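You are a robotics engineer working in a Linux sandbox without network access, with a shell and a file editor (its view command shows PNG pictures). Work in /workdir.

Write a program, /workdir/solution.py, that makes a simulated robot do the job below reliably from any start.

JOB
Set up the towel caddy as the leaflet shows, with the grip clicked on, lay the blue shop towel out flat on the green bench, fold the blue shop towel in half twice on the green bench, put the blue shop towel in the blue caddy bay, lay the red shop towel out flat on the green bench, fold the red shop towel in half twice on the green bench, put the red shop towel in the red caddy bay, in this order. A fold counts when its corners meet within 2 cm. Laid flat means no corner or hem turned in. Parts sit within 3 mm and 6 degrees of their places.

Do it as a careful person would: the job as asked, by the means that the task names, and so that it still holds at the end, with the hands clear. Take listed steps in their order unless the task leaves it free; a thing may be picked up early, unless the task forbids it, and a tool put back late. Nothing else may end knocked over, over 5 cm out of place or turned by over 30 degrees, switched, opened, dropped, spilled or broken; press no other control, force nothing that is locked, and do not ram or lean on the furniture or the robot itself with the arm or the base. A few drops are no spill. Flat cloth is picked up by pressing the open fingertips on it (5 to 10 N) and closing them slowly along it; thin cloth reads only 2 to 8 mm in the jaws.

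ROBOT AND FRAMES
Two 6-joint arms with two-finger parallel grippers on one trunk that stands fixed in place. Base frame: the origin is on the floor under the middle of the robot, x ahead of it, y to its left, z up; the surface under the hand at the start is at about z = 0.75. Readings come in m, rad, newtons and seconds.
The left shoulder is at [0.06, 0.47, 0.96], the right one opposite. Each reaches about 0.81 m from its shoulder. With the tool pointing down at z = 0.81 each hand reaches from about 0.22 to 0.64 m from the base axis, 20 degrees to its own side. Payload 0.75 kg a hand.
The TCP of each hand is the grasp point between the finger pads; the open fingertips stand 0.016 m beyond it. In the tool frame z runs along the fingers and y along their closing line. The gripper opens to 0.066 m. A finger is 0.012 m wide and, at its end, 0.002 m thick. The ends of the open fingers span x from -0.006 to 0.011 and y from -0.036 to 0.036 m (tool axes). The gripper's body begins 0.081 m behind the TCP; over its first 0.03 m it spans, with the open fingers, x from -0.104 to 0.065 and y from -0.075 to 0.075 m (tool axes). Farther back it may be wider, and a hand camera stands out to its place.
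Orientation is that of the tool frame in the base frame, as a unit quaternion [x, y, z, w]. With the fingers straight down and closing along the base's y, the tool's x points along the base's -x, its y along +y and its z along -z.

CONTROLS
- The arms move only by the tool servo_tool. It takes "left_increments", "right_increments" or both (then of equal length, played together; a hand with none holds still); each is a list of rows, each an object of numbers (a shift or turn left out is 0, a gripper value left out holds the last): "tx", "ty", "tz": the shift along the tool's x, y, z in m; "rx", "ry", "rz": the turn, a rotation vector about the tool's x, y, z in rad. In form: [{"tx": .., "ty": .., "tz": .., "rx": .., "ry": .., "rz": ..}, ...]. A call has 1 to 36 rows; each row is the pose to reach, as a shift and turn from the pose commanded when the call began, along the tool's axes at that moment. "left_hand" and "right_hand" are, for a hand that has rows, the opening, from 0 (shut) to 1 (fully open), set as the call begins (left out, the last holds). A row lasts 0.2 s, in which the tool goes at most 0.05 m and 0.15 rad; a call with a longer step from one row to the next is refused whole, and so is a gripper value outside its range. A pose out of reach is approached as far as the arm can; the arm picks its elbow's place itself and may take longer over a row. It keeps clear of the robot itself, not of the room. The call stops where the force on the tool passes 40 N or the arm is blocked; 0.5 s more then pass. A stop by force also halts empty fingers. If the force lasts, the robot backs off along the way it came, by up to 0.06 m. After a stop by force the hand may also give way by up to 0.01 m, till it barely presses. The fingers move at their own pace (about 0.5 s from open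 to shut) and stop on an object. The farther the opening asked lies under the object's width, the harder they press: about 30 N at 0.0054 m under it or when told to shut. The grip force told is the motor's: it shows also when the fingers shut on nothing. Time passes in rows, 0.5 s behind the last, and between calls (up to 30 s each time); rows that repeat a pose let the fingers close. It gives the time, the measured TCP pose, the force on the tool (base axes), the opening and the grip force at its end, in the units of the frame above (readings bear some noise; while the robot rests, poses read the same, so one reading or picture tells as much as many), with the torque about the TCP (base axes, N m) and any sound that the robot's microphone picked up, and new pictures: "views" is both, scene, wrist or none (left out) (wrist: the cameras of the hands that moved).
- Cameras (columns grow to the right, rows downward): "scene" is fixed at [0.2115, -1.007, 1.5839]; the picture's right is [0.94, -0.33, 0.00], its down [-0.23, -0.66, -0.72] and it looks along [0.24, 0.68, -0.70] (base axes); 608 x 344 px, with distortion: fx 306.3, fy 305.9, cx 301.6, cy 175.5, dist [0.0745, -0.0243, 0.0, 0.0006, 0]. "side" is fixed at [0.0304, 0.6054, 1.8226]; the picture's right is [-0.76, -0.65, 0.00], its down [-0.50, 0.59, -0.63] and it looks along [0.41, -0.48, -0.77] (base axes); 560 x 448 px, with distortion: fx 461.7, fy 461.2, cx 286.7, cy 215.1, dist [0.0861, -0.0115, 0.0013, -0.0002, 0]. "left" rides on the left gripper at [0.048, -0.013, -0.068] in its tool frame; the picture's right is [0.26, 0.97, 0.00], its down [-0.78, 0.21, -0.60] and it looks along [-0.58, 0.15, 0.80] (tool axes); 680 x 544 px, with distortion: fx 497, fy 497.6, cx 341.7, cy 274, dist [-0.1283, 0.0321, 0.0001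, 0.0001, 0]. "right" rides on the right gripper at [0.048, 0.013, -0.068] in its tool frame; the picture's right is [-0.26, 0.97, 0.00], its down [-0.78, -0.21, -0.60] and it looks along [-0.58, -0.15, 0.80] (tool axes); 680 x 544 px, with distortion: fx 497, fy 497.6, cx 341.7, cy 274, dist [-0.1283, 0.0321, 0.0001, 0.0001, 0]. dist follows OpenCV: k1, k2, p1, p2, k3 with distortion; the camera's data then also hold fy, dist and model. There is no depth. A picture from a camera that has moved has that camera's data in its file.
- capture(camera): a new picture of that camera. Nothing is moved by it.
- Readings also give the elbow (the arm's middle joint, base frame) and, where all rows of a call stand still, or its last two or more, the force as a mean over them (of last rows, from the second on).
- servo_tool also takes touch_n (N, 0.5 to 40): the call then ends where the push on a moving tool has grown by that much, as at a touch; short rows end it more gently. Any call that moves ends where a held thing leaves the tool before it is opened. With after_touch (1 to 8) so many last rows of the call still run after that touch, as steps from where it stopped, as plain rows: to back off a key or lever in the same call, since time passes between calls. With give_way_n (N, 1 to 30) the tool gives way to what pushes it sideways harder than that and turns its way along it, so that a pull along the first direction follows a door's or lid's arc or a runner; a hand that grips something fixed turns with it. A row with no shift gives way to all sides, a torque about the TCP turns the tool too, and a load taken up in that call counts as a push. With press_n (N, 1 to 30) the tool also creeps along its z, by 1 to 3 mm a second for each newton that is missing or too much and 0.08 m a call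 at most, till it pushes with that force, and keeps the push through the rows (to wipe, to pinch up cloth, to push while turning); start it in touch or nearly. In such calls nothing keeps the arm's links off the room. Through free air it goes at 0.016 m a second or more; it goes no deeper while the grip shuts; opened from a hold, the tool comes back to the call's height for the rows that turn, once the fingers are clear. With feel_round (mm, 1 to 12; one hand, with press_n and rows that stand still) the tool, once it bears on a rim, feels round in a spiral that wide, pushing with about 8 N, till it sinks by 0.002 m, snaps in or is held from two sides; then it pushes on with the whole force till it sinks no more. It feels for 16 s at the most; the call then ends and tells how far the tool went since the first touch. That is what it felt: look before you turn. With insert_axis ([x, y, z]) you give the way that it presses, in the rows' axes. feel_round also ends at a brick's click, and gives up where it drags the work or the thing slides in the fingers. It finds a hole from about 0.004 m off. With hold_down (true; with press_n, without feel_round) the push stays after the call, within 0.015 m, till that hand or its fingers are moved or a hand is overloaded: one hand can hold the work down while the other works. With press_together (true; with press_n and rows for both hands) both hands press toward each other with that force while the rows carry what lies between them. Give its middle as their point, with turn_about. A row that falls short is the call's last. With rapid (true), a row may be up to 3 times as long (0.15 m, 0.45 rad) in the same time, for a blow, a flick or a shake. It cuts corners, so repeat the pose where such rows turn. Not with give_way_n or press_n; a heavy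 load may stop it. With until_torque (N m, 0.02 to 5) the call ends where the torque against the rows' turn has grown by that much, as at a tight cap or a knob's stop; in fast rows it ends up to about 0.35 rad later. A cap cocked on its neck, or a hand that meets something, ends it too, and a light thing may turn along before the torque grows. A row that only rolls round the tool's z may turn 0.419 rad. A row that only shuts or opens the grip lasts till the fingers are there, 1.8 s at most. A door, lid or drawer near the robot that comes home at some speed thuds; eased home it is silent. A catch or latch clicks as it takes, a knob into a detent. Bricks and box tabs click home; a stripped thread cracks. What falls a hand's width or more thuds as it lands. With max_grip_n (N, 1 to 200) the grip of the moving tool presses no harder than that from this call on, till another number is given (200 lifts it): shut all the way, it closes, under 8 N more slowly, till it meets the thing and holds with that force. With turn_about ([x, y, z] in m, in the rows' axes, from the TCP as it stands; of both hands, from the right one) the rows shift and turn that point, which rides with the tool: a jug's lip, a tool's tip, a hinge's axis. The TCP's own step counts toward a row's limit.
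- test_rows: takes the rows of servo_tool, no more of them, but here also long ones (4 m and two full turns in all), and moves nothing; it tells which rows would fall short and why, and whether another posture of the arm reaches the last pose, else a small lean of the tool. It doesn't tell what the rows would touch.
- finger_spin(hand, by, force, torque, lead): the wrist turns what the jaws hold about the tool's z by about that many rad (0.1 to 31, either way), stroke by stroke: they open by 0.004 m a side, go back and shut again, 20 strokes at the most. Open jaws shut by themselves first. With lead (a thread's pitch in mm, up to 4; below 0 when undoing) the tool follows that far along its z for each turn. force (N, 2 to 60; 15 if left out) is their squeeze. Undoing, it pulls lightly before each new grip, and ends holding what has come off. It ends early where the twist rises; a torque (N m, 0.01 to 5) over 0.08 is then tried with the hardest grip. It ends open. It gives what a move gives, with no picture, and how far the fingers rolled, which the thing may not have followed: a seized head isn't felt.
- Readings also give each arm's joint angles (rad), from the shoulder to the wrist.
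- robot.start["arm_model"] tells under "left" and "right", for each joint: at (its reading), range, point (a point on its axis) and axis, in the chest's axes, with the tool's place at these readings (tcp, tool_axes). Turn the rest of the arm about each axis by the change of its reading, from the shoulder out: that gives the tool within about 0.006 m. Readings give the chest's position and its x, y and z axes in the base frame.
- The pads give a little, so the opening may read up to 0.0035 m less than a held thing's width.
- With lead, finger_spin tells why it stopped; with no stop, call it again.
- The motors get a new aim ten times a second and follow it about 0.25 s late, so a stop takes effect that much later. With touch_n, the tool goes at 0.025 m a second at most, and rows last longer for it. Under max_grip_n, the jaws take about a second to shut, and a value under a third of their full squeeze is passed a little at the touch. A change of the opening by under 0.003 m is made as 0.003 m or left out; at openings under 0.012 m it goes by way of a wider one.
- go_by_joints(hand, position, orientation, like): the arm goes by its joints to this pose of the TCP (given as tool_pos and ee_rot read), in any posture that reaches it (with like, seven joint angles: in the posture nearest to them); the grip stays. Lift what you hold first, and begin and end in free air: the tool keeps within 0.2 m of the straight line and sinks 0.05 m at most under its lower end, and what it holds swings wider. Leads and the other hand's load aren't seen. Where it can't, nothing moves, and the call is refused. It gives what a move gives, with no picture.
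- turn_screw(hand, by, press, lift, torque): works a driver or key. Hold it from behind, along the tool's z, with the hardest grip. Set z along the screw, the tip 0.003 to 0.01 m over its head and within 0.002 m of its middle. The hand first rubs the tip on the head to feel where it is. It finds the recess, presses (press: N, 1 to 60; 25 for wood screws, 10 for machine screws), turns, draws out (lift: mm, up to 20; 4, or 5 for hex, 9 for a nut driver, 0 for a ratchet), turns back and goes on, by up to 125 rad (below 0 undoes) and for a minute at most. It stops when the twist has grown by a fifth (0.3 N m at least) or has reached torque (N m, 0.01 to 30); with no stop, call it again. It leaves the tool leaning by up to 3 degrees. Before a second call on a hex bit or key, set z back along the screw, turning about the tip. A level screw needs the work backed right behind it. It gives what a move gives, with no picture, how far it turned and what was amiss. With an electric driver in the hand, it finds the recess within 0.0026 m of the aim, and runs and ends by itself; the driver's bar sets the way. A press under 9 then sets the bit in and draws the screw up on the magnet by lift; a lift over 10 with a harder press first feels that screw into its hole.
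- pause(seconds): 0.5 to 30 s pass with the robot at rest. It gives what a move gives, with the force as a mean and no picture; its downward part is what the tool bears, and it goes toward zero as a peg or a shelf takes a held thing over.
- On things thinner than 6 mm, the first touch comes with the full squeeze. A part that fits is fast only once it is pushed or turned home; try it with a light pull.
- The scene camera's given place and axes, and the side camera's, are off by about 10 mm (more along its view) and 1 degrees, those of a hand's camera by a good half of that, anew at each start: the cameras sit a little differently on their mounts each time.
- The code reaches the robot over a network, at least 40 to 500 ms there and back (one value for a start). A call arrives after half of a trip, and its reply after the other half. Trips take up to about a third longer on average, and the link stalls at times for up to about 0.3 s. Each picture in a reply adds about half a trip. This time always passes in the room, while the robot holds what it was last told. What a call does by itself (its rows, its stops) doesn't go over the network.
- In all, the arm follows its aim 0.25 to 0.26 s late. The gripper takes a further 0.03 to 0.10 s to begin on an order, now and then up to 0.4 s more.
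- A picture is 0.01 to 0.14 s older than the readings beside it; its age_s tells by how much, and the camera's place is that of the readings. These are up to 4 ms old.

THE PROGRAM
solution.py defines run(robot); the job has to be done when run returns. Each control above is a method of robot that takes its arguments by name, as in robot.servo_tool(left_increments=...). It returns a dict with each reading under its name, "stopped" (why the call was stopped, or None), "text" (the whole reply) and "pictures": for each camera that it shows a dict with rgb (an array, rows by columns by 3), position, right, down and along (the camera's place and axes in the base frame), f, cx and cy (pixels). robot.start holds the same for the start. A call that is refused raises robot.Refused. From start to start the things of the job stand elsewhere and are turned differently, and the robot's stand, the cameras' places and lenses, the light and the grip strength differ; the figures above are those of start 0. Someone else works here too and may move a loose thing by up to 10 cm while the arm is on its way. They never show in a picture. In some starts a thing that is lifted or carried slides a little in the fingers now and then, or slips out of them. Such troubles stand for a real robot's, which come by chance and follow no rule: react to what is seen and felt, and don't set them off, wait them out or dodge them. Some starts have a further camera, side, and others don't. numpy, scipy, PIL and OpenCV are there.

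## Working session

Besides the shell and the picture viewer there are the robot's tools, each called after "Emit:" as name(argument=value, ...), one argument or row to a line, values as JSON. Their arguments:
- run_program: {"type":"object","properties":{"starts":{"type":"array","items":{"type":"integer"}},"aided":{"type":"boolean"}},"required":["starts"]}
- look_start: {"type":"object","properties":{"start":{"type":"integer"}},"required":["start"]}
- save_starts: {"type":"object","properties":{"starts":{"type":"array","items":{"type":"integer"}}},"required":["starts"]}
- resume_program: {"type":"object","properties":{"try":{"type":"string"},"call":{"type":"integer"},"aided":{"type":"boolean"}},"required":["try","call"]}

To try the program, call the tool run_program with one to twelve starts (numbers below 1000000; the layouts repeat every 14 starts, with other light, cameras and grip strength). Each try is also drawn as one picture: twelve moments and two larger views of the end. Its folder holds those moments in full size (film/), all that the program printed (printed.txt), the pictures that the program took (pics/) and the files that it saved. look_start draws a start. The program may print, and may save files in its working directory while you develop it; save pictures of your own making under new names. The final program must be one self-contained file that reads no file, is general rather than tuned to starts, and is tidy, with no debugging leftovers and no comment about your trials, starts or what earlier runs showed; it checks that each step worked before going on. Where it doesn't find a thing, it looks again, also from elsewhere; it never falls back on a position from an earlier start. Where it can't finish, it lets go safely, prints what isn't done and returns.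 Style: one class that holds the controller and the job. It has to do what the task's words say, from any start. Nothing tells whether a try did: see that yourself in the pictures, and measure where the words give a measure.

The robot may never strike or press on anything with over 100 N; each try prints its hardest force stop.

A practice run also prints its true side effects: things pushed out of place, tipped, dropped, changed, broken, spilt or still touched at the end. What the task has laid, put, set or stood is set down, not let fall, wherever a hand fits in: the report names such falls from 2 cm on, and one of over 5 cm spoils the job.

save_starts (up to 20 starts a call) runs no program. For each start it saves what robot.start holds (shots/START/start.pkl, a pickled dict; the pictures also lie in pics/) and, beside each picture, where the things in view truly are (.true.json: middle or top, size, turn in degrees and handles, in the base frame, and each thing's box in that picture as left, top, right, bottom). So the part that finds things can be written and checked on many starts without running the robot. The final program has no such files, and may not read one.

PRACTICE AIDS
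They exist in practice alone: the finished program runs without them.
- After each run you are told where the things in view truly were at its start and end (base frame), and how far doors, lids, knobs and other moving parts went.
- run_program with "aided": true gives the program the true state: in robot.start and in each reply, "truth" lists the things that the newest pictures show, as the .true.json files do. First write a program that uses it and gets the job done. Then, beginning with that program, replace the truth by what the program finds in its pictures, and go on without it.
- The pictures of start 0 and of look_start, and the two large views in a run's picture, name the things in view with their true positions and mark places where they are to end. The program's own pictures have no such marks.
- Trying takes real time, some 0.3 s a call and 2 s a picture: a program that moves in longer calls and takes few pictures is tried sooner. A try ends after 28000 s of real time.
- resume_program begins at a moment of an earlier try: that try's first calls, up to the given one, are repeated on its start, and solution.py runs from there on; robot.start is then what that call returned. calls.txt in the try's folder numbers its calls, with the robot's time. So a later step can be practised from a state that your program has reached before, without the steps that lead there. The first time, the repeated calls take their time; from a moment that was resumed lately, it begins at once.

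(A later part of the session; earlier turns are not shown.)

```bash
cd /workdir && cat src/p0_head.py src/p1_init.py src/p2_motion.py
```

```text
"""Sets up the towel caddy, then flattens, folds and stows the two shop towels.

World coordinates are the robot's base frame. The caddy's frame has its origin on the bench
under the caddy's middle, u along the caddy toward the RED bay, v to the left and z up.
A pose is a pair (position, rotation matrix).
"""
import itertools
from types import SimpleNamespace

import cv2
import numpy as np
from scipy import ndimage
from scipy.optimize import least_squares
from scipy.spatial.transform import Rotation

HANDS = ("left", "right")
UP = np.array([0.0, 0.0, 1.0])
BENCH_Z = 0.75
JAW = 0.066                      # full opening
FINGERTIP = np.array([0.0039, 0.0, 0.0155])

# Arm: the six live joints among the seven readings, and how stiffly their motors hold (N m/rad).
JOINTS = [0, 1, 3, 4, 5, 6]
STIFFNESS = np.array([80.0, 135.0, 200.0, 30.0, 60.0, 12.0])
ROW_TIME, ROW_SHIFT, ROW_TURN, MAX_ROWS = 0.2, 0.049, 0.147, 36

# Where the hands wait, and their views of the caddy for calibration: the TCP's offset from the
# caddy's middle (m), then yaw, pitch and roll (degrees).
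PARKED = {"left": (0.27, 0.40, 1.05), "right": (0.27, -0.45, 1.08)}
CADDY_VIEWS = {
    "right": [(0.04, -0.08, 0.21, 85, 12, 10), (0.01, -0.08, 0.22, 70, -5, 35), (-0.09, 0.12, 0.25, 70, -40, -35),
              (-0.18, 0.04, 0.19, 5, 35, 10), (-0.09, 0.23, 0.20, -30, 30, -35), (-0.01, 0.14, 0.19, -55, 0, -35),
              (0.06, -0.03, 0.34, -110, -40, -25), (-0.14, -0.01, 0.24, -105, -35, 40)],
    "left": [(0.03, 0.48, 0.22, -120, 40, 35), (-0.10, 0.46, 0.38, -125, 10, 50), (-0.15, 0.33, 0.29, -120, -25, 40),
             (-0.01, 0.39, 0.19, -60, 40, -50), (-0.13, 0.27, 0.27, 0, -35, -50), (-0.13, 0.38, 0.24, 0, -10, -50)]}

# How far the joints' zeros, the camera's place and turn and the shoulder's place and tilt may be off.
CALIBRATION_SPREAD = [0.015] * 3 + [0.06, 0.04, 0.04] + [0.01] * 3 + [0.015] * 3 + [0.005, 0.005, 0.002] + [0.006] * 2

# The caddy, in its own frame.
CADDY_U, CADDY_V, RIM, FLOOR = 0.206, 0.101, 0.045, 0.006
LABELS = {"red": 0.094, "blue": -0.100}
SPARE_SLOT = (0.190, 0.0, FLOOR)

# Looks at the caddy: the place (u, v), the camera's distance and the hand's yaw and pitch (degrees).
SURVEYS = [[(0.10, 0, 0.30, 0, -5), (-0.04, 0, 0.30, 0, -50), (-0.10, 0, 0.28, 0, -28)],
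           [(0.08, 0, 0.33, 90, -20), (-0.08, 0, 0.33, 90, -20), (0, 0, 0.33, -80, -20), (0.16, 0, 0.25, 0, -15)],
           [(0, 0, 0.36, 0, -30), (-0.1, 0.2, 0.33, 0, -25), (0.12, 0.2, 0.33, 0, -10), (-0.1, -0.17, 0.3, 0, -25),
            (0.1, -0.17, 0.3, 0, -10)]]
STANDING = [0.01, 0.01, 0.0002, 0.002, 0.002, 0.1]      # how far a standing part may be from a guess

# The parts, in the leaflet's order. Each is a plate across the caddy with its origin in the middle of
# its foot: half of its outline (v, z), its thickness and how its edges are rounded. hold is the height
# of the fingertips on it and entry its height over the seat where it first meets the caddy. It goes in
# leaning toward +u or -u, so that one edge catches while it slides in from beside its place.
CLIP = dict(outline=[(0.025, 0), (0.025, 0.040)], thick=0.015, rounded=0.0005, hold=0.029, by_ends=True,
            entry=0.030, notch=0.008, push=12)
DIVIDER = SimpleNamespace(
    name="divider", colour="brown", outline=[(0.094, 0), (0.094, 0.039), (0.045, 0.060), (0.030, 0.060), (0.030, 0.072)],
    thick=0.008, rounded=0.0, hold=0.050, by_ends=False, pitch=0.0, seat=(0, 0, FLOOR), pause=0.05, entry=0.039,
    notch=0.0, lean=0.26, beside=-0.0025, push=4, view=(0.0, 0, 0.27, 0, 5))
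GRIP = SimpleNamespace(
    name="grip", colour="grey", outline=[(0.042, 0), (0.042, 0.026)], thick=0.020, rounded=0.003, hold=0.010,
    by_ends=False, pitch=0.0, seat=(0, 0, 0.066), pause=0.0, entry=0.012, notch=0.0, lean=-0.26, beside=-0.003,
    push=28, view=(0.02, 0, 0.27, 0, 5))
PARTS = [DIVIDER, GRIP,
         SimpleNamespace(name="red clip", colour="red", pitch=0.1, seat=(0.203, 0, 0.015), pause=-0.17, lean=-0.26,
                         beside=-0.003, view=(0.15, 0, 0.22, 0, 0), **CLIP),
         SimpleNamespace(name="blue clip", colour="blue", pitch=-0.3, seat=(-0.203, 0, 0.015), pause=0.0, lean=0.26,
                         beside=0.003, view=(-0.15, 0, 0.22, 170, 0), **CLIP)]


class JobError(Exception):
    """A step could not be finished."""


def turn(vector):
    """Rotation matrix of a rotation vector."""
    return cv2.Rodrigues(np.asarray(vector, float))[0]


def turn_of(matrix):
    """Rotation vector of a rotation matrix."""
    return Rotation.from_matrix(matrix).as_rotvec()


def unit(vector):
    vector = np.asarray(vector, float)
    return vector / (np.linalg.norm(vector, axis=-1, keepdims=True) + 1e-12)


def wrap(angle):
    return (angle + np.pi) % (2 * np.pi) - np.pi


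def heading(angle):
    return np.array([np.cos(angle), np.sin(angle), 0.0])


def bearing(vector):
    return float(np.arctan2(vector[1], vector[0]))


def at(point, height):
    """The point above the bench at this height."""
    return np.array([point[0], point[1], BENCH_Z + height])


def hand_down(yaw, pitch=0.0, roll=0.0):
    """Fingers down, the camera looking toward yaw; pitch leans them ahead, roll to the left."""
    return turn([0, 0, yaw]) @ turn([0, -pitch, 0]) @ turn([roll, 0, 0]) @ np.diag([-1.0, 1.0, -1.0])


def fingertips_at(point, rotation):
    """The tool's pose that puts the fingertips at the point."""
    return np.asarray(point, float) - rotation @ FINGERTIP, rotation


def fingertips_of(pose):
    return pose[0] + pose[1] @ FINGERTIP


def placed(u=0.0, v=0.0, z=0.0):
    return np.array([u, v, z], float), np.eye(3)


def raised(pose, height):
    return pose[0] + height * UP, pose[1]


def compose(a, b):
    return a[0] + a[1] @ b[0], a[1] @ b[1]


def invert(a):
    return -a[1].T @ a[0], a[1].T


def blend(a, b, share):
    return a[0] + share * (b[0] - a[0]), turn(share * turn_of(b[1] @ a[1].T)) @ a[1]


def nudge(pose, step):
    """The pose shifted and turned in place by a six-vector in the outer frame."""
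    return pose[0] + step[:3], turn(step[3:]) @ pose[1]


def gap(a, b):
    """The six-vector that nudges pose a into pose b."""
    return np.r_[b[0] - a[0], turn_of(b[1] @ a[1].T)]


def project(view, camera, points):
    """Pixels of points, for the view's lens at this camera pose."""
    local = (np.reshape(points, (-1, 3)) - camera[0]) @ camera[1]
    x, y = local[:, :2].T / np.maximum(local[:, 2], 1e-3)
    r2 = np.minimum(x * x + y * y, 2.0)
    k1, k2, p1, p2 = view.dist[:4]
    radial = 1 + k1 * r2 + k2 * r2 * r2
    bent = np.c_[x * radial + 2 * p1 * x * y + p2 * (r2 + 2 * x * x),
                 y * radial + p1 * (r2 + 2 * y * y) + 2 * p2 * x * y]
    return bent * view.lens.diagonal()[:2] + view.lens[:2, 2]


def rays(view, pixels):
    """World directions of pixels."""
    flat = cv2.undistortPoints(np.reshape(pixels, (-1, 1, 2)).astype(float), view.lens, view.dist)[:, 0]
    return np.c_[flat, np.ones(len(flat))] @ view.camera[1].T


def on_level(view, pixels, height):
    """Where pixels lie if they are at this height over the bench."""
    way = rays(view, pixels)
    return view.camera[0] + way * ((BENCH_Z + height - view.camera[0][2]) / way[:, 2:])


def sample(image, pixels):
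    """The image's values at pixels (a two-dimensional array of them), zero outside."""
    pixels = pixels.astype(np.float32)
    return cv2.remap(image, pixels[..., 0], pixels[..., 1], cv2.INTER_LINEAR, borderValue=0)


def grid(low, high, step, height=0.0):
    """Points over the bench: rows run along x, columns along y."""
    x, y = np.meshgrid(np.arange(low[0], high[0], step), np.arange(low[1], high[1], step), indexing="ij")
    return np.dstack([x, y, np.full_like(x, BENCH_Z + height)])


def pixels_of(view, points):
    """The pixels of a grid of world points; those behind the camera lie far outside."""
    pixels = project(view, view.camera, points).reshape(*points.shape[:-1], 2)
    local = (points - view.camera[0]) @ view.camera[1]
    pixels[np.linalg.norm(local[..., :2], axis=-1) > 1.3 * local[..., 2]] = -100
    return pixels


def chroma(rgb, blur=0.8):
    """Log red/green, log blue/green and brightness."""
    image = cv2.GaussianBlur(rgb.astype(np.float32), (0, 0), blur) + 2
    return np.log(image[..., 0] / image[..., 1]), np.log(image[..., 2] / image[..., 1]), image.max(2)


def edge(start, end, outward, inside, outside, spacing=0.004):
    """A straight edge of a model, between two kinds of colour."""
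    start, end = np.array(start, float), np.array(end, float)
    length = np.linalg.norm(end - start)
    along = np.linspace(0.0015, length - 0.0015, max(3, int(length / spacing)))
    return SimpleNamespace(points=start + along[:, None] * unit(end - start), tangent=unit(end - start),
                           outward=np.array(outward, float), inside=inside, outside=outside)


class TowelJob:
    """The controller of both arms and the job they do."""

    def __init__(self, robot):
        self.robot = robot
        self.state = robot.start
        self.arms = {hand: self.make_arm(hand) for hand in HANDS}
        for hand, arm in self.arms.items():
            picture = robot.start["pictures"][hand]
            arm.command = arm.goal = self.read_pose(hand)
            arm.mount = arm.read_mount = compose(invert(arm.goal), self.read_camera(picture))
            arm.gains = self.white_balance(picture["rgb"])
        self.caddy = None

    # ------------------------------------------------------------------ kinematics

    def make_arm(self, hand):
        start = self.robot.start
        model = start["arm_model"][hand]
        chest, axes = np.array(start["chest position"]), np.array(start["chest axes"]).T
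        limits = np.array(model["range"])[JOINTS]
        tool = Rotation.from_matrix(axes @ np.array(model["tool_axes"]).T).as_matrix()
        return SimpleNamespace(
            home=np.array(model["at"])[JOINTS], low=limits[:, 0], high=limits[:, 1],
            points=chest + np.array(model["point"])[JOINTS] @ axes.T,
            axes=unit(np.array(model["axis"])[JOINTS] @ axes.T),
            tool=(chest + axes @ np.array(model["tcp"]), tool),
            offset=np.zeros(6), base=(np.zeros(3), np.eye(3)), way=np.zeros(6), opening=1.0, lost=True)

    def forward(self, hand, q):
        """The tool's pose and Jacobian at these joint angles."""
        arm = self.arms[hand]
        (shift, rotation), axes, points = arm.base, [], []
        for axis, point, angle in zip(arm.axes, arm.points, q - arm.home):
            axes.append(rotation @ axis)
            points.append(rotation @ point + shift)
            rotation = rotation @ turn(axis * angle)
            shift = points[-1] - rotation @ point
        pose = compose((shift, rotation), arm.tool)
        axes = np.array(axes)
        return pose, np.vstack([np.cross(axes, pose[0] - np.array(points)).T, axes.T])

    def inverse(self, hand, pose, seed):
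        """Joint angles near the seed for this pose, and how far they miss it."""
        q = np.array(seed, float)
        for _ in range(40):
            now, jacobian = self.forward(hand, q)
            miss = gap(now, pose)
            if np.abs(miss).max() < 1e-5:
                break
            step = np.linalg.solve(jacobian.T @ jacobian + 1e-5 * np.eye(6), jacobian.T @ miss)
            q += step * min(1.0, 0.4 / np.abs(step).max())
        return q, np.abs(miss).max()

    def posture(self, hand, pose, margin=0.06):
        """Elbow-up joint angles for this pose, or None where it is not comfortably in reach."""
        arm = self.arms[hand]
        side = np.sign(arm.axes[0][2])
        wrist = pose[0] - 0.2 * pose[1][:, 2] - arm.points[1]
        if np.linalg.norm(wrist) > 0.6 - margin / 8:
            return None
        azimuth = bearing(wrist)
        roll = wrap(azimuth - bearing(turn([0, 0, -np.pi / 2]) @ pose[1][:, 1]))
        q, miss = self.inverse(hand, pose, [side * azimuth, 0.3, 1.6, 0.0, 1.3, side * roll])
        inside = (q > arm.low + margin).all() and (q < arm.high - margin).all()
        return q if miss < 1e-4 and inside and q[4] > 0.25 else None

    def read_pose(self, hand):
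        rotation = Rotation.from_quat(self.state[hand + "_ee_rot"]).as_matrix()
        return compose(self.arms[hand].base, (np.array(self.state[hand + "_tool_pos"]), rotation))

    def joints(self, hand):
        """The true joint angles: the motors' readings plus their calibrated offsets."""
        seed = np.array(self.state[hand + "_joint angles"])[JOINTS]
        return self.inverse(hand, self.read_pose(hand), seed)[0] + self.arms[hand].offset

    def pose(self, hand):
        return self.forward(hand, self.joints(hand))[0]

    def width(self, hand):
        return self.state[hand + "_gripper_width"]

    # ---------------------------------------------------------------------- motion

    @staticmethod
    def lag(q, way):
        """How far each joint rests from its command after moving that way (sag and friction)."""
        upper, fore, tool = np.sin([q[1] + 0.197, q[1] + q[2], q[1] + q[2] + q[4]])
        rising = [-2.8, -13.8 + 8.9 * upper + 13.5 * fore + 4.9 * tool, -1.0, -2.3, -4.6, -2.9]
        falling = [2.8, 9.5 + 26.4 * upper + 19.2 * fore + 5.1 * tool, 14.5, 2.3, 3.0, 2.9]
        return (np.array(rising) * (1 + way) + np.array(falling) * (1 - way)) / 2000

    def commands(self, hand, path, forces):
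        """Poses to command so that the soft arm follows the path and pushes with the forces."""
        arm = self.arms[hand]
        q = anchor = self.joints(hand)
        way, poses = arm.way.copy(), []
        for pose, force in zip(path, forces):
            q, miss = self.inverse(hand, pose, q)
            if miss > 1e-3 or (q < arm.low).any() or (q > arm.high).any():
                raise JobError(f"the {hand} hand cannot reach {np.round(pose[0], 2)}")
            moved = np.abs(q - anchor) > 0.0008
            way[moved], anchor = np.sign(q - anchor)[moved], np.where(moved, q, anchor)
            bend = self.forward(hand, q)[1][:3].T @ force / STIFFNESS
            poses.append(self.forward(hand, q - arm.offset - self.lag(q, way) + bend)[0])
        return poses, way

    def servo(self, commands, grip=None, **options):
        """Plays commanded poses, as many for each hand. Returns why it stopped early, if it did."""
        queue = [{hand: self.arms[hand].command for hand in commands}]
        for poses in zip(*commands.values()):
            last, row = queue[-1], dict(zip(commands, poses))
            steps = [gap(last[hand], row[hand]) for hand in commands]
            parts = int(max(max(np.linalg.norm(s[:3]) / ROW_SHIFT, np.linalg.norm(s[3:]) / ROW_TURN)
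                            for s in steps) / (2.9 if options.get("rapid") else 1)) + 1
            queue += [{hand: blend(last[hand], row[hand], k / parts) for hand in commands}
                      for k in range(1, parts + 1)]
        for first in range(1, len(queue), MAX_ROWS):
            rows, call = queue[first:first + MAX_ROWS], dict(options)
            for hand in commands:
                arm = self.arms[hand]
                shifts = [compose(invert(arm.command), row[hand]) for row in rows]
                call[hand + "_increments"] = [
                    dict(zip(("tx", "ty", "tz", "rx", "ry", "rz"), map(float, (*p, *turn_of(r)))))
                    for p, r in shifts]
                if grip and hand in grip:
                    call[hand + "_hand"] = arm.opening = float(np.clip(grip[hand], 0, 1))
            self.state = self.robot.servo_tool(**call)
            for hand in commands:
                self.arms[hand].command = rows[-1][hand]
            stopped = self.state["stopped"] or ("out of reach" if "out of reach" in self.state["text"] else None)
            if stopped:
                for hand in commands:
                    self.arms[hand].lost = True
                return stopped
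        return None

    def jump(self, hand, pose, q=None):
        """Goes by the joints through free air; this also makes the commanded pose known again."""
        arm = self.arms[hand]
        q = self.posture(hand, pose, 0.02) if q is None else q
        if q is None:
            raise JobError(f"the {hand} hand cannot reach {np.round(pose[0], 2)}")
        way = q - self.joints(hand)
        way = np.sign(way) * (np.abs(way) > 0.003)
        motors = q - arm.offset - self.lag(q, way)
        command = self.forward(hand, motors)[0]
        position, rotation = compose(invert(arm.base), command)
        self.state = self.robot.go_by_joints(
            hand=hand, position=position.tolist(), orientation=Rotation.from_matrix(rotation).as_quat().tolist(),
            like=np.insert(motors, 2, 0.0).tolist())
        arm.command, arm.goal, arm.way, arm.lost = command, pose, way, False

    def try_jump(self, hand, pose):
        """Jumps to the pose if there is a way, and tells whether there was."""
        try:
            self.jump(hand, pose)
        except (JobError, self.robot.Refused):
            return False
        return True

    def follow(self, paths, grip=None, forces=None, **options):
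        """Follows one pose a row with each hand. Returns why it stopped early, if it did."""
        commands = {}
        for hand, path in paths.items():
            arm = self.arms[hand]
            if arm.lost:
                self.jump(hand, self.pose(hand), self.joints(hand))
            push = (forces or {}).get(hand, np.zeros(3))
            commands[hand], arm.way = self.commands(hand, path, np.broadcast_to(push, (len(path), 3)))
            arm.goal = path[-1]
        return self.servo(commands, grip, **options)

    def move(self, routes, speed=0.2, rest=0, **options):
        """Eases each hand through its waypoints (poses, or points at the same orientation)."""
        legs = {}
        for hand, route in routes.items():
            legs[hand] = [self.pose(hand)]
            facing = self.arms[hand].goal[1]
            for stop in route if isinstance(route, list) else [route]:
                facing = stop[1] if isinstance(stop, tuple) else facing
                legs[hand].append(stop if isinstance(stop, tuple) else (np.array(stop, float), facing))
        times = np.max([[max(np.linalg.norm(step[:3]) / speed, np.linalg.norm(step[3:]) / 0.62, 0.01)
                         for step in map(gap, leg[:-1], leg[1:])] for leg in legs.values()], axis=0)
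        marks = np.r_[0, np.cumsum(times)]
        count = int(np.ceil(marks[-1] / ROW_TIME)) + 1
        pace = np.minimum(1, np.minimum(np.arange(count) + 0.6, np.arange(count, 0, -1) - 0.4))
        places = np.interp(np.cumsum(pace) / pace.sum() * marks[-1], marks, np.arange(len(marks)))
        paths = {hand: [blend(leg[k], leg[k + 1], place - k)
                        for place in places for k in [min(int(place), len(leg) - 2)]] + [leg[-1]] * rest
                 for hand, leg in legs.items()}
        return self.follow(paths, **options)

    def hold(self, hands, rows=1, **options):
        """Keeps the commanded poses for some rows, as while the fingers move."""
        return self.servo({hand: [self.arms[hand].command] * rows for hand in hands}, **options)
```

```bash
cd /workdir && cat src/p3_vision.py src/p4_calib.py
```

```text
    # ---------------------------------------------------------------------- vision

    @staticmethod
    def read_camera(picture):
        axes = np.array([picture["right"], picture["down"], picture["along"]]).T
        return np.array(picture["position"]), Rotation.from_matrix(axes).as_matrix()

    @staticmethod
    def white_balance(rgb):
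        """Channel gains that give the bench its standard colour and brightness."""
        a, b, light = chroma(rgb, 2)
        bench = (light > 55) & (a > -0.34) & (a < 0.12) & (b > -0.45) & (b < -0.06) & (a + b < -0.22)
        if bench.sum() < 3000:
            return np.ones(3, np.float32)
        gains = np.exp([-0.13 - np.median(a[bench]), 0, -0.25 - np.median(b[bench])])
        return (gains * 120 / np.median(rgb[..., 1][bench])).astype(np.float32)

    @staticmethod
    def classify(rgb):
        """A mask for each kind of colour, and for what may lie beside each colour of part."""
        a, b, light = chroma(rgb)
        lit = light > 30
        masks = dict(red=(a > 0.55) & (a + b > 0.2) & lit, blue=(b > 0.12) & (a < -0.22) & (b > -0.35 * a) & lit,
                     wood=(a > 0.1) & (b < -0.33) & (a + b < 0) & lit, light=light > 70,
                     dark=(light < 62) & (np.abs(a - 0.02) < 0.22) & (np.abs(b + 0.1) < 0.24),
                     green=(a < 0) & (a + b < -0.18) & (b < 0.1) & (light > 18))
        masks["brown"] = (a > 0.33) & (a + b < 0) & ~masks["red"]
        masks["grey"] = ((np.abs(a - 0.03) < 0.17) & (b > -0.36) & (b < 0.14) & (a + b > -0.25) & (light < 125)
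                         | (light < 46) & (np.abs(a) < 0.3))
        masks.update({"not " + part.colour: ~masks[part.colour] & ~masks["dark"] for part in PARTS})
        return {kind: mask.astype(np.float32) for kind, mask in masks.items()}

    def make_view(self, hand, picture):
        """A hand camera's picture with its calibrated pose and its colour masks."""
        arm = self.arms[hand]
        tool = compose(arm.base, compose(self.read_camera(picture), invert(arm.read_mount)))
        motors = self.inverse(hand, tool, self.joints(hand) - arm.offset)[0]
        rgb = picture["rgb"] * arm.gains
        lens = np.array([[picture["f"], 0, picture["cx"]], [0, picture.get("fy", picture["f"]), picture["cy"]],
                         [0, 0, 1]])
        dist = np.array(picture.get("dist", [0.0] * 5))
        masks = self.classify(rgb)
        masks["seen"] = 1 - self.finger_shadow(lens, dist, arm.mount, self.width(hand), rgb.shape[:2])
        return self.update(SimpleNamespace(hand=hand, motors=motors, width=self.width(hand), lens=lens, dist=dist,
                                           rgb=cv2.GaussianBlur(rgb, (0, 0), 0.6), masks=masks))

    @staticmethod
    def finger_shadow(lens, dist, mount, width, shape):
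        """The pixels that the hand's own fingers hide."""
        mask = np.zeros(shape, np.uint8)
        for side in (-1, 1):
            outline = [(x, side * (width / 2 + y), z) for z, xs, ys in (
                (0.017, (-0.002, 0.0095), (-0.001, 0.003)), (-0.03, (-0.019, 0.019), (-0.001, 0.024)),
                (-0.055, (-0.028, 0.022), (-0.001, 0.034))) for x in xs for y in ys]
            edges = np.concatenate([np.linspace(a, b, 6) for a, b in itertools.combinations(outline, 2)])
            pixels = project(SimpleNamespace(lens=lens, dist=dist), mount, edges)
            cv2.fillConvexPoly(mask, cv2.convexHull(np.clip(pixels, -3000, 3000).astype(np.int32)), 1)
        return mask.astype(np.float32)

    def look(self, hand):
        return self.make_view(hand, self.robot.capture(camera=hand)["pictures"][hand])

    def vantage(self, hand, target, distance, spin=None):
        """A reachable pose whose camera looks at the target from as steeply above as it can.

        spin, if given, is the bearing that the picture's lower edge should have.
        """
        arm, options = self.arms[hand], []
        toward = bearing(target - arm.points[1])
        for lean in np.radians(np.arange(0, 50, 6)):
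            for swing, yaw in itertools.product((0, -0.7, 0.7, np.pi)[:4 if lean else 1], np.arange(-3, 3.1, 0.25)):
                tilt = turn(-lean * heading(toward + swing + np.pi / 2))
                rotation = tilt @ turn([0, 0, toward + yaw + np.pi / 2]) @ np.diag([1.0, -1.0, -1.0])
                pose = compose((target - distance * rotation[:, 2], rotation), invert(arm.mount))
                cost = lean + (0.08 * abs(yaw) if spin is None else 0.5 * abs(wrap(toward + yaw - spin)))
                options.append((cost, pose))
        for _, pose in sorted(options, key=lambda option: option[0]):
            q = self.posture(hand, pose, 0.15)
            if q is not None and abs(q[5]) < 2.6 and abs(q[3]) < 1.3 and self.clear_of_room(pose):
                return pose
        return None

    @staticmethod
    def clear_of_room(pose):
        """Whether the gripper's body and camera keep off the bench, the leaflet and the side table."""
        body = pose[0] + np.array(list(itertools.product((-0.105, 0.07), (-0.075, 0.075), (-0.081, -0.14)))) @ pose[1].T
        x, y, z = np.vstack([body, fingertips_of(pose)]).T
        return not ((z[:8] < BENCH_Z + 0.012).any() or (x > 0.8).any() or (y < -0.63).any()
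                    or ((x > 0.64 + 0.45 * (z - BENCH_Z)) & (y < -0.15) & (z < 1.04)).any())

    @staticmethod
    def trace(view, camera, line, reach):
        """Seeks a model edge across its projection. Returns its points, their pixels and normals."""
        pixels = project(view, camera, line.points)
        tangent = unit(project(view, camera, line.points + 1e-3 * line.tangent) - pixels)
        normal = tangent[:, ::-1] * [-1, 1]
        normal *= np.sign(((project(view, camera, line.points + 1e-3 * line.outward) - pixels)
                           * normal).sum(1))[:, None]
        steps = np.arange(-reach - 5, reach + 5.1, 0.5)
        across = pixels[:, None] + normal[:, None] * steps[:, None]
        count, rows = len(steps) - 20, np.arange(len(pixels))
        inside, outside = (sample(view.masks[kind], across) for kind in (line.inside, line.outside))
        colour = sample(view.rgb, across)
        contrast = np.linalg.norm(colour[:, 12:12 + count] - colour[:, 8:8 + count], axis=2)
        fits = np.minimum(np.mean([inside[:, k:k + count] for k in range(1, 7)], 0),
                          np.mean([outside[:, k:k + count] for k in range(14, 20)], 0)) > 0.75
        if line.inside == line.outside:
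            fits &= contrast > 6
        best = np.argmax(fits * contrast * (1 - 0.5 * np.abs(steps[10:-10]) / reach), 1)
        found = fits[rows, best] & ((line.points - camera[0]) @ camera[1][:, 2] > 0.03)
        window = colour[rows[:, None], best[:, None] + np.arange(4, 17)]
        window = window - window[:, :2].mean(1, keepdims=True)
        change = window[:, -2:].mean(1, keepdims=True)
        share = np.clip((window * change).sum(2) / ((change * change).sum(2) + 1e-6), 0, 1)
        shift = steps[best + 10] + (6.5 - share.sum(1)) / 2
        return line.points[found], (pixels + normal * shift[:, None])[found], normal[found]

    def fit_model(self, view, thing, model, reaches, spread):
        """Fits a thing's world pose to the edges in a view.

        model gives the edges seen from a point in the thing's frame; spread says how far each of the
        six freedoms (in the thing's frame) may differ from the guess.
        """
        prior = np.diag(1 / np.square(spread))
        step, camera = np.zeros(6), compose(invert(thing), view.camera)

        def seen_from(step):
            return compose(invert((step[:3], turn(step[3:]))), camera)

        for reach in reaches:
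            traced = [self.trace(view, seen_from(step), line, reach) for line in model(seen_from(step)[0])]
            points, pixels, normals = map(np.concatenate, zip(*traced))
            if len(points) < 10:
                return None

            def misses(step):
                return ((project(view, seen_from(step), points) - pixels) * normals).sum(1)

            for scale in np.maximum(reach / np.array([2, 4, 8, 8]), 0.6):
                miss = misses(step)
                slopes = np.array([misses(step + 1e-5 * axis) - miss for axis in np.eye(6)]).T / 1e-5
                weighted = slopes.T / (1 + (miss / scale) ** 2) / max(scale, 1) ** 2
                step = step - np.linalg.solve(weighted @ slopes + prior, weighted @ miss + prior @ step)
        camera, good = seen_from(step), np.abs(misses(step)) < 1.2
        slopes = np.array([((project(view, nudge(camera, 1e-5 * axis), points) - project(view, camera, points))
                            * normals).sum(1)[good] for axis in np.eye(6)]) / 1e-5
        return SimpleNamespace(pose=compose(thing, (step[:3], turn(step[3:]))), camera=camera, view=view,
                               support=int(good.sum()), traced=len(points), information=slopes @ slopes.T)

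    @staticmethod
    def caddy_edges(eye):
        """The floor labels and the caddy's outline against the bench."""
        lines = []
        for colour, middle in LABELS.items():
            for side in (-1, 1):
                u, v = middle + side * 0.025, side * 0.055
                lines.append(edge((u, -0.055, 0.0067), (u, 0.055, 0.0067), (side, 0, 0), colour, "wood"))
                lines.append(edge((middle - 0.025, v, 0.0067), (middle + 0.025, v, 0.0067), (0, side, 0),
                                  colour, "wood", 0.003))
        for side in (-1, 1):
            v, z = side * CADDY_V, RIM * (side * eye[1] < CADDY_V)
            lines.append(edge((-CADDY_U, v, z), (CADDY_U, v, z), (0, side, 1 if z else -1), "wood", "green", 0.006))
            for end in (-1, 1):
                u, z = end * CADDY_U, RIM * (end * eye[0] < CADDY_U)
                lines.append(edge((u, side * 0.035, z), (u, v, z), (end, 0, 1 if z else -1), "wood", "green"))
        return lines

    @staticmethod
    def part_edges(part, eye, any_colour=False):
        """The part's silhouette, seen from a point in its frame."""
        ring = np.array([(0, v, z) for v, z in part.outline] + [(0, -v, z) for v, z in part.outline[::-1]])
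        normals = unit(np.cross(np.roll(ring, -1, 0) - ring, [1, 0, 0]))
        facing = ((eye - ring) * normals).sum(1) > 0
        half, corners, lines = np.array([part.thick / 2, 0, 0]), [], []
        for k, (start, end) in enumerate(zip(ring, np.roll(ring, -1, 0))):
            corners += [(start + side * half, end + side * half, normals[k] + [side, 0, 0]) for side in (-1, 1)
                        if facing[k] != (side * eye[0] > half[0])]
            if facing[k] != facing[k - 1]:
                corners.append((start - half, start + half, normals[k] + normals[k - 1]))
        for start, end, outward in corners:
            along = unit(end - start)
            grazing = unit(np.cross(along, start - eye))
            shift = part.rounded * (grazing * np.sign(grazing @ outward) - outward)
            lines.append(edge(start + shift + part.rounded * along, end + shift - part.rounded * along, outward,
                              *(("seen", "seen") if any_colour else (part.colour, "not " + part.colour)), 0.002))
        return lines

    @staticmethod
    def finger_edges(width):
        """The outline of the fingers' ends, in the tool frame."""
        lines = []
        for side in (-1, 1):
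            front, back = (np.array([x, side * (width / 2 - 0.0002), 0.0154]) for x in (-0.0011, 0.0088))
            heel = back + [0, side * 0.0018, 0]
            lines += [edge(front, back + [0, side * 0.0002, 0.0003], (0, 0, 1), "dark", "light", 0.0008),
                      edge(front, front + [-0.0126, side * 0.0035, -0.035], (-1, 0, 0), "dark", "light", 0.002),
                      edge(heel, heel + [0.004, side * 0.0087, -0.02], (0.3, side * 0.3, 1), "dark", "light", 0.0015)]
        return lines

    # ----------------------------------------------------------------- calibration

    def park(self, hand):
        self.jump(hand, (np.array(PARKED[hand]), hand_down(0.0)))

    @staticmethod
    def search_caddy(view):
        """The rough pose that best matches the caddy's colours, anywhere on the bench."""
        step, points = 0.006, grid((0.0, -0.9), (1.0, 0.7), 0.006, 0.02)
        pixels = pixels_of(view, points)
        maps = {kind: sample(view.masks[kind], pixels) for kind in ("wood", "green", "red", "blue")}
        maps["tray"] = maps["wood"] - maps["green"]
        x, y = np.mgrid[-44:45, -44:45] * step
        best = (-np.inf,)
        for yaw in np.arange(-3.1, 3.2, 0.07):
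            u, v = x * np.cos(yaw) + y * np.sin(yaw), y * np.cos(yaw) - x * np.sin(yaw)
            beyond = np.maximum(np.abs(u) - CADDY_U, np.abs(v) - CADDY_V)
            kernels = {"tray": 2.0 * (beyond < 0) - (beyond < 0.03)}
            kernels.update({colour: 2.0 * (np.abs(u - middle) < 0.025) * (np.abs(v) < 0.055)
                            for colour, middle in LABELS.items()})
            score = sum(cv2.filter2D(maps[kind], -1, kernel) for kind, kernel in kernels.items())
            best = max(best, (float(score.max()), int(score.argmax()), yaw))
        return at(points.reshape(-1, 3)[best[1]], 0), turn([0, 0, best[2]])

    def sight_caddy(self, view, guess, doubt=0.025):
        """The best fit of the caddy's edges near a guessed pose, or None."""
        starts = [compose(guess, (doubt * np.array([u, v, 0]), np.eye(3)))
                  for u, v in ((0, 0), (1, 0), (-1, 0), (0, 1), (0, -1))[:5 if doubt else 1]]
        fits = [self.fit_model(view, start, self.caddy_edges, (30, 16, 8, 4, 3)[0 if doubt else 2:],
                               [0.03] * 3 + [0.1] * 3) for start in starts]
        return max((fit for fit in fits if fit and fit.support > 70), key=lambda fit: fit.support, default=None)

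    def sight_fingers(self, view):
        """The camera's pose in the tool frame, from the fingers' outline. None if that is unclear."""
        fit = self.fit_model(view, view.tool, lambda eye: self.finger_edges(view.width), (80, 50, 30, 16, 8, 4, 3),
                             [0.01] * 3 + [0.02] * 3)
        return fit if fit and fit.support > max(50, 0.85 * fit.traced) else None

    def solve_calibration(self, sights, finger_sights):
        """Joint offsets, camera mounts, shoulder poses and the caddy's place that explain the fits.

        Returns each sight's misfit in standard deviations.
        """
        def whitener(fit, floor):
            covariance = 0.15 * np.linalg.inv(fit.information + np.eye(6)) + np.diag(np.repeat(floor, 3) ** 2)
            return np.linalg.cholesky(np.linalg.inv(covariance)).T

        def misfits(x):
            for arm, own in zip(self.arms.values(), (x[:17], x[17:34])):
                tilt = turn([own[15], own[16], 0])
                arm.offset, arm.mount, arm.lost = own[:6], nudge(arm.read_mount, own[6:12]), True
                arm.base = (own[12:15] + arm.points[1] - tilt @ arm.points[1], tilt)
            self.caddy = (at(guess[0][:2] + x[34:36], 0), turn([0, 0, bearing(guess[1][:, 0]) + x[36]]))
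            rows = []
            for fit, weight in zip(sights + finger_sights, weights):
                arm = self.arms[fit.view.hand]
                camera = arm.mount
                if len(rows) < len(sights):
                    tool = self.forward(fit.view.hand, fit.view.motors + arm.offset)[0]
                    camera = compose(invert(self.caddy), compose(tool, camera))
                rows.append(weight @ gap(fit.camera, camera))
            return np.r_[np.concatenate(rows), x / spread]

        guess = sights[0].pose
        weights = [whitener(fit, (0.0003, 0.001)) for fit in sights]
        weights += [whitener(fit, (0.0002, 0.002)) for fit in finger_sights]
        spread = np.r_[np.tile(CALIBRATION_SPREAD, 2), 0.05, 0.05, 0.2]
        x = least_squares(misfits, np.zeros(37), x_scale=spread, max_nfev=6).x
        x = least_squares(misfits, x, x_scale=spread, loss="soft_l1", f_scale=3, max_nfev=8).x
        return np.sqrt((misfits(x)[:6 * len(sights)].reshape(-1, 6) ** 2).mean(1))

    def find_caddy(self):
        """Looks over the bench from high up till the caddy shows."""
        for x, y, yaw in ((0.30, -0.38, 0), (0.32, -0.25, -30), (0.36, -0.42, 40), (0.30, -0.15, 30)):
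            self.jump("right", (np.array([x, y, 1.08]), hand_down(np.radians(yaw), np.radians(-25))))
            view = self.look("right")
            sight = self.sight_caddy(view, self.search_caddy(view))
            if sight and sight.support > 180:
                return sight
        raise JobError("the caddy is not to be seen")

    def update(self, view):
        """The view with its poses brought up to the present calibration."""
        arm = self.arms[view.hand]
        view.tool = self.forward(view.hand, view.motors + arm.offset)[0]
        view.camera = compose(view.tool, arm.mount)
        return view

    def calibrate(self):
        """Learns where hands and cameras truly are, from many views of the caddy."""
        self.park("left")
        for _ in range(3):
            sights, fingers = [self.find_caddy()], []
            views, self.caddy = [sights[0].view], sights[0].pose
            for hand, rows in CADDY_VIEWS.items():
                for row in rows:
                    if self.try_jump(hand, (at(self.caddy[0], 0) + row[:3], hand_down(*np.radians(row[3:])))):
                        views.append(self.look(hand))
                        sights += filter(None, [self.sight_caddy(views[-1], self.caddy)])
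                        fingers += filter(None, [self.sight_fingers(views[-1])])
                        misfit = self.solve_calibration(sights, fingers)
                        if misfit.max() > 5:
                            sights.pop(int(np.argmax(misfit)))
                            self.solve_calibration(sights, fingers)
                self.park(hand)
            sights = list(filter(None, [self.sight_caddy(self.update(view), self.caddy, 0) for view in views]))
            misfit = self.solve_calibration(sights, fingers)
            hands = [fit.view.hand for fit, miss in zip(sights, misfit) if miss < 3.5]
            self.log("calibration", len(views), [fit.support for fit in sights], len(fingers), misfit)
            if all(hands.count(hand) > 3 and any(fit.view.hand == hand for fit in fingers) for hand in HANDS) \
                    and len(hands) > 0.75 * len(views):
                return
        raise JobError("the hands could not be calibrated")
```

```bash
cd /workdir && cat src/p5_caddy.py
```

```text
    # ----------------------------------------------------------------------- caddy

    def view_caddy(self, u, v, distance, yaw, pitch):
        """The right hand's view of a place in the caddy's frame, or None where it has no way there."""
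        mount = self.arms["right"].mount
        rotation = hand_down(np.radians(yaw), np.radians(pitch)) @ mount[1]
        pose = compose(self.caddy, compose(((u, v, 0.03) - distance * rotation[:, 2], rotation), invert(mount)))
        return self.look("right") if self.clear_of_room(pose) and self.try_jump("right", pose) else None

    def track_caddy(self, view, reaches=(16, 8, 4, 3)):
        """Brings the caddy's place up to date from a view. Tells whether enough of it showed."""
        fit = self.fit_model(view, self.caddy, self.caddy_edges, reaches, [0.003, 0.003, 1e-5, 1e-4, 1e-4, 0.01])
        if not fit or fit.support < max(40, 0.6 * fit.traced):
            return False
        self.caddy = (at(fit.pose[0], 0), turn([0, 0, bearing(fit.pose[1][:, 0])]))
        return True

    def survey(self, places):
        """Views of places in and round the caddy, with the caddy's own place checked first."""
        for _ in range(3):
            views = list(filter(None, (self.view_caddy(*place) for place in places)))
            sights = [sight for view in views for sight in [self.sight_caddy(view, self.caddy, 0)] if sight]
            sight = max(sights, key=lambda sight: sight.support, default=None)
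            if sight and sight.support > 90 and self.track_caddy(sight.view):
                return views
            pose = self.find_caddy().pose
            self.caddy = (at(pose[0], 0), turn([0, 0, bearing(pose[1][:, 0])]))
        raise JobError("the caddy is not to be seen")

    def sight_part(self, part, view, guess, spread, reaches=(24, 12, 6, 4, 3), any_colour=False):
        """The fit of a part near a guessed pose, with the share of its silhouette that was found."""
        fit = self.fit_model(view, guess, lambda eye: self.part_edges(part, eye, any_colour), reaches, spread)
        if fit:
            points = np.concatenate([line.points for line in self.part_edges(part, fit.camera[0])])
            in_sight = sample(view.masks["seen"], project(view, fit.camera, points)[None]).sum()
            fit.share = fit.support / max(in_sight, 0.5 * len(points))
        return fit

    def search_part(self, part, views):
        """Rough poses at which the views show the part standing."""
        step, height, length = 0.002, part.outline[1][1], 2 * part.outline[0][0]
        points = grid((0.16, -0.66), (0.72, 0.1), step, FLOOR + height)
        votes = []
        for view in views:
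            pixels = pixels_of(view, points)
            vote = sample(view.masks["seen"] * (2 * view.masks[part.colour] - 1), pixels)
            if part.colour in LABELS:
                drop = (view.camera[0][2] - BENCH_Z - FLOOR) / (view.camera[0][2] - points[0, 0, 2])
                behind = (view.camera[0] + drop * (points - view.camera[0]) - self.caddy[0]) @ self.caddy[1]
                vote[(np.abs(behind[..., 0] - LABELS[part.colour]) < 0.028) & (np.abs(behind[..., 1]) < 0.058)
                     & (vote > 0)] = 0.3
            votes.append(vote)
        least = np.min(votes, 0)
        shape = np.where(least < -0.5, -1, np.max(votes, 0)).astype(np.float32)
        x, y = np.mgrid[-55:56, -55:56] * step
        yaws, scores = bearing(self.caddy[1][:, 0]) + np.arange(-15, 15) * np.pi / 30, []
        for yaw in yaws:
            beyond = np.maximum(np.abs(x * np.cos(yaw) + y * np.sin(yaw)) - part.thick / 2,
                                np.abs(y * np.cos(yaw) - x * np.sin(yaw)) - length / 2)
            core, ring = beyond < 0, (beyond > 0.002) & (beyond < 0.01)
            scores.append(cv2.filter2D(shape, -1, core / core.sum() - 0.7 * ring / ring.sum()))
        score, best, poses = np.max(scores, 0), np.argmax(scores, 0), []
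        for _ in range(3):
            k = np.unravel_index(score.argmax(), score.shape)
            inside = (np.abs((points[k] - self.caddy[0]) @ self.caddy[1])[:2] < [CADDY_U, CADDY_V]).all()
            poses.append((at(points[k], FLOOR * inside), turn([0, 0, yaws[best[k]]])))
            score[np.linalg.norm(points - points[k], axis=2) < 0.02] = -1
        return poses

    def find_part(self, part):
        """The pose at which the part stands."""
        for places in SURVEYS:
            views = self.survey(places)
            guesses = self.search_part(part, views)
            if part is DIVIDER:
                guesses.append(compose(self.caddy, placed(*SPARE_SLOT)))
            fits = [self.sight_part(part, view, guess, STANDING) for guess in guesses for view in views]
            best = max(filter(None, fits), key=lambda fit: fit.share, default=None)
            self.log(part.name, "find", [fit and round(float(fit.share), 2) for fit in fits], best and self.rel(best.pose))
            if best and best.share > 0.4:
                return best.pose
        raise JobError(f"the {part.name} is not to be seen")

    @staticmethod
    def grasp_of(part):
        """The tool's pose on the part, in the part's frame."""
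        return fingertips_at((0, 0, part.hold), hand_down(0.0 if part.by_ends else np.pi / 2, part.pitch))

    @staticmethod
    def play_of(part):
        """The freedoms in which a held part may lie off its place between the fingers."""
        return np.array([1, 0, 1, 0, 1, 0] if part.by_ends else [0, 1, 1, 1, 0, 0])

    def holds(self, part):
        size = 2 * part.outline[0][0] if part.by_ends else part.thick
        return abs(self.width("right") - size + 0.001) < 0.003

    def pick_part(self, part, pose, fixed):
        """Takes the part and lifts it clear of the caddy's rim. Tells whether it is held.

        fixed says that the part sits in the caddy's slots or on its wall, and so goes with the caddy.
        """
        grasp, inside = self.grasp_of(part), compose(invert(self.caddy), pose)
        self.jump("right", raised(compose(pose, grasp), 0.12))
        self.move({"right": raised(compose(pose, grasp), 0.06)}, grip={"right": 1.0})
        view = self.look("right")
        if fixed:
            if not self.track_caddy(view) and part is DIVIDER:
                return False
            pose = compose(self.caddy, inside)
        else:
            fit = self.sight_part(part, view, pose, STANDING)
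            self.log("hover", fit and (fit.share, fit.support, self.rel(fit.pose)))
            if not fit or fit.share < 0.3:
                return False
            pose = fit.pose
        goal = compose(pose, grasp)
        self.move({"right": raised(goal, 0.035)}, grip={"right": 1.0 if part.by_ends else (part.thick + 0.016) / JAW})
        self.move({"right": goal}, speed=0.08, rest=1)
        self.hold(["right"], grip={"right": 0.0}, max_grip_n=200)
        self.log("shut", self.width("right"), self.rel(compose(self.pose("right"), invert(grasp))))
        shift = gap(placed(), compose(grasp, compose(invert(self.pose("right")), pose)))
        self.held = compose(invert(grasp), nudge(placed(), shift * self.play_of(part)))
        if self.holds(part):
            self.move({"right": raised(goal, RIM + 0.005)}, speed=0.08)
        return self.holds(part)

    def part_at(self, part, u=0.0, v=0.0, z=0.0, lean=0.0):
        """The tool's pose that has the held part this far off its seat."""
        offset = (np.add(part.seat, (u, v, z)), turn([0, lean, 0]))
        return compose(compose(self.caddy, offset), invert(self.held))

    def carry_part(self, part):
        """Brings the held part over its seat, by way of a look at the caddy and at the part in the fingers."""
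        u, v, z = compose(invert(self.caddy), compose(self.pose("right"), self.held))[0] - part.seat
        crossing = u * part.seat[0] < -part.seat[0] ** 2 + 0.0001 * (part.seat[0] != 0)
        over = max(z, (0.105 if crossing else RIM + 0.012) - part.seat[2], part.entry + 0.02)
        self.move({"right": [self.part_at(part, u, v, over), self.part_at(part, part.pause, 0, over)]}, speed=0.15)
        view = self.look("right")
        spread = np.where(self.play_of(part), [0.003] * 3 + [0.08] * 3, [0.0001] * 3 + [0.001] * 3)
        fit = self.sight_part(part, view, compose(view.tool, self.held), spread, (48, 24, 12, 6, 4, 3))
        before = self.caddy
        tracked = self.track_caddy(view)
        self.log("held", fit and (fit.share, fit.support, fit.traced, gap(placed(), compose(invert(compose(view.tool, self.held)), fit.pose)) * 1000), tracked, gap(before, self.caddy) * 1000)
        if fit and fit.share > 0.4:
            self.held = compose(invert(view.tool), fit.pose)
        self.move({"right": [self.part_at(part, z=over), self.part_at(part, part.beside, 0, part.entry + 0.012, part.lean),
                             self.part_at(part, part.beside, 0, part.entry + 0.003, part.lean)]}, speed=0.1)

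    def insert_part(self, part, aside):
        """Feels the held part into its place: it sways across the caddy, slides along it and straightens up.

        Tells whether it went in.
        """
        beside, lean, first = part.beside, part.lean, part.entry - 0.0015
        second = first - part.notch
        keys = [(0, beside, 0, first + 0.004, lean, 0), (3, beside, 0, first, lean, 2)]
        keys += [(5 + 2 * k, beside, sway, first, lean, 3) for k, sway in enumerate((0.002, -0.002, 0.0013, -0.001, 0))]
        keys += [(15, beside, 0, second, lean, 3), (20, -0.7 * beside, 0, second, lean, 3),
                 (24, -0.3 * beside, 0, second - 0.003, 0, 2), (27, 0, 0, second - 0.007, 0, 1),
                 (28, 0, 0, second - 0.007, 0, 1)]
        marks, *columns = zip(*keys)
        u, v, z, lean, push = (np.interp(np.arange(1, marks[-1] + 1), marks, column) for column in columns)
        path = [self.part_at(part, *row) for row in zip(u, v + aside, z, lean)]
        for rows in (slice(0, 15), slice(15, None)):
            stopped = self.follow({"right": path[rows]}, forces={"right": np.outer(push[rows], -UP)})
            short = self.pose("right")[0][2] - path[rows][-1][0][2]
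            self.log("entered", stopped, short * 1000, self.state["right_contact_force"], self.width("right"))
            if stopped or short > (0.002 if rows.start else 0.004) or not self.holds(part):
                return False
        return True

    def press(self, force):
        """Pushes straight down with growing force, till something clicks. Tells whether it did."""
        (x, y, _), rotation = self.arms["right"].goal
        for push in range(4, force + 1, 4):
            pose = (np.array([x, y, self.pose("right")[0][2] - 0.001]), rotation)
            stopped = self.follow({"right": [pose] * 2}, forces={"right": -push * UP})
            self.log("press", push, self.rel((fingertips_of(self.pose("right")), self.caddy[1]))[0], self.state["right_contact_force"])
            clicked = "heard" in self.state["text"]
            if stopped or clicked:
                break
        self.follow({"right": [self.pose("right")]})
        return clicked

    def push_home(self, part):
        """Pushes on the part's top with the shut fingers. Tells whether it clicked."""
        top = np.add(part.seat, (0, 0, part.outline[-1][1] + 0.004))
        pose = compose(self.caddy, fingertips_at(top, hand_down(0.0, part.pitch)))
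        self.move({"right": at(self.pose("right")[0], top[2] + 0.04)})
        self.move({"right": raised(pose, 0.02)}, grip={"right": 0.0})
        self.move({"right": pose}, speed=0.06)
        return self.press(part.push)

    def fit_part(self, part):
        """Puts the held part in its place and lets go of it. Tells whether it clicked."""
        for aside in (0.0, 0.0, 0.003, -0.003, 0.006, -0.006):
            self.carry_part(part)
            if not self.holds(part):
                return False
            if self.insert_part(part, aside):
                break
            self.move({"right": self.pose("right")[0] + 0.025 * UP}, speed=0.08)
        else:
            raise JobError(f"the {part.name} does not go into its place")
        self.move({"right": self.part_at(part, 0, aside, 0.005 if part.by_ends else 0.002)}, speed=0.05)
        clicked = not part.by_ends and self.press(part.push)
        self.hold(["right"], grip={"right": 1.0 if part.by_ends else (part.thick + 0.02) / JAW})
        return self.push_home(part) if part.by_ends else clicked

    def check_seat(self, part):
        """Looks at the part's place. Tells whether the part is there, and whether it sits right."""
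        self.move({"right": at(self.pose("right")[0], 0.15)}, grip={"right": max(self.arms["right"].opening, 0.1)})
        self.hold(["right"], grip={"right": 1.0})
        view = self.survey([part.view])[0]
        seat = compose(self.caddy, placed(*part.seat))
        fit = self.sight_part(part, view, seat, [0.0003, 0.002, 0.002, 0.05, 0.005, 0.005], (8, 5, 4), True)
        (half, _), (_, height) = part.outline[-2:]
        body = [(u * part.thick, v * half, height * z) for u, z in ((0, 1), (-0.5, 0.7), (0.5, 0.7))
                for v in np.linspace(-0.7, 0.7, 9)]
        colour = sample(view.masks[part.colour], project(view, compose(invert(seat), view.camera), body)[None]).mean()
        off = gap(placed(), compose(invert(seat), fit.pose)) if fit else np.ones(6)
        self.log("seated", part.name, colour, fit and (fit.share, fit.support), off * 1000)
        return colour > 0.25, colour > 0.25 and fit.share > 0.55 and abs(off[2]) < 0.0025 and abs(off[3]) < 0.05

    def install(self, part):
        there = False
        for _ in range(6):
            if there and part is GRIP:
                clicked = self.push_home(part)
            else:
                pose = compose(self.caddy, raised(placed(*part.seat), 0.005)) if there else self.find_part(part)
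                parked = np.abs(compose(invert(self.caddy), pose)[0] - SPARE_SLOT).max() < 0.006 and part is DIVIDER
                pose = compose(self.caddy, placed(*SPARE_SLOT)) if parked else pose
                clicked = self.pick_part(part, pose, there or parked) and self.fit_part(part)
                self.hold(["right"], grip={"right": min(1.0, (self.width("right") + 0.012) / JAW)})
            there, right = self.check_seat(part)
            if clicked and there if part is GRIP else right:
                return
        raise JobError(f"the {part.name} is not in its place")

    def set_up_caddy(self):
        for part in PARTS:
            self.install(part)
            self.mark(part)
```

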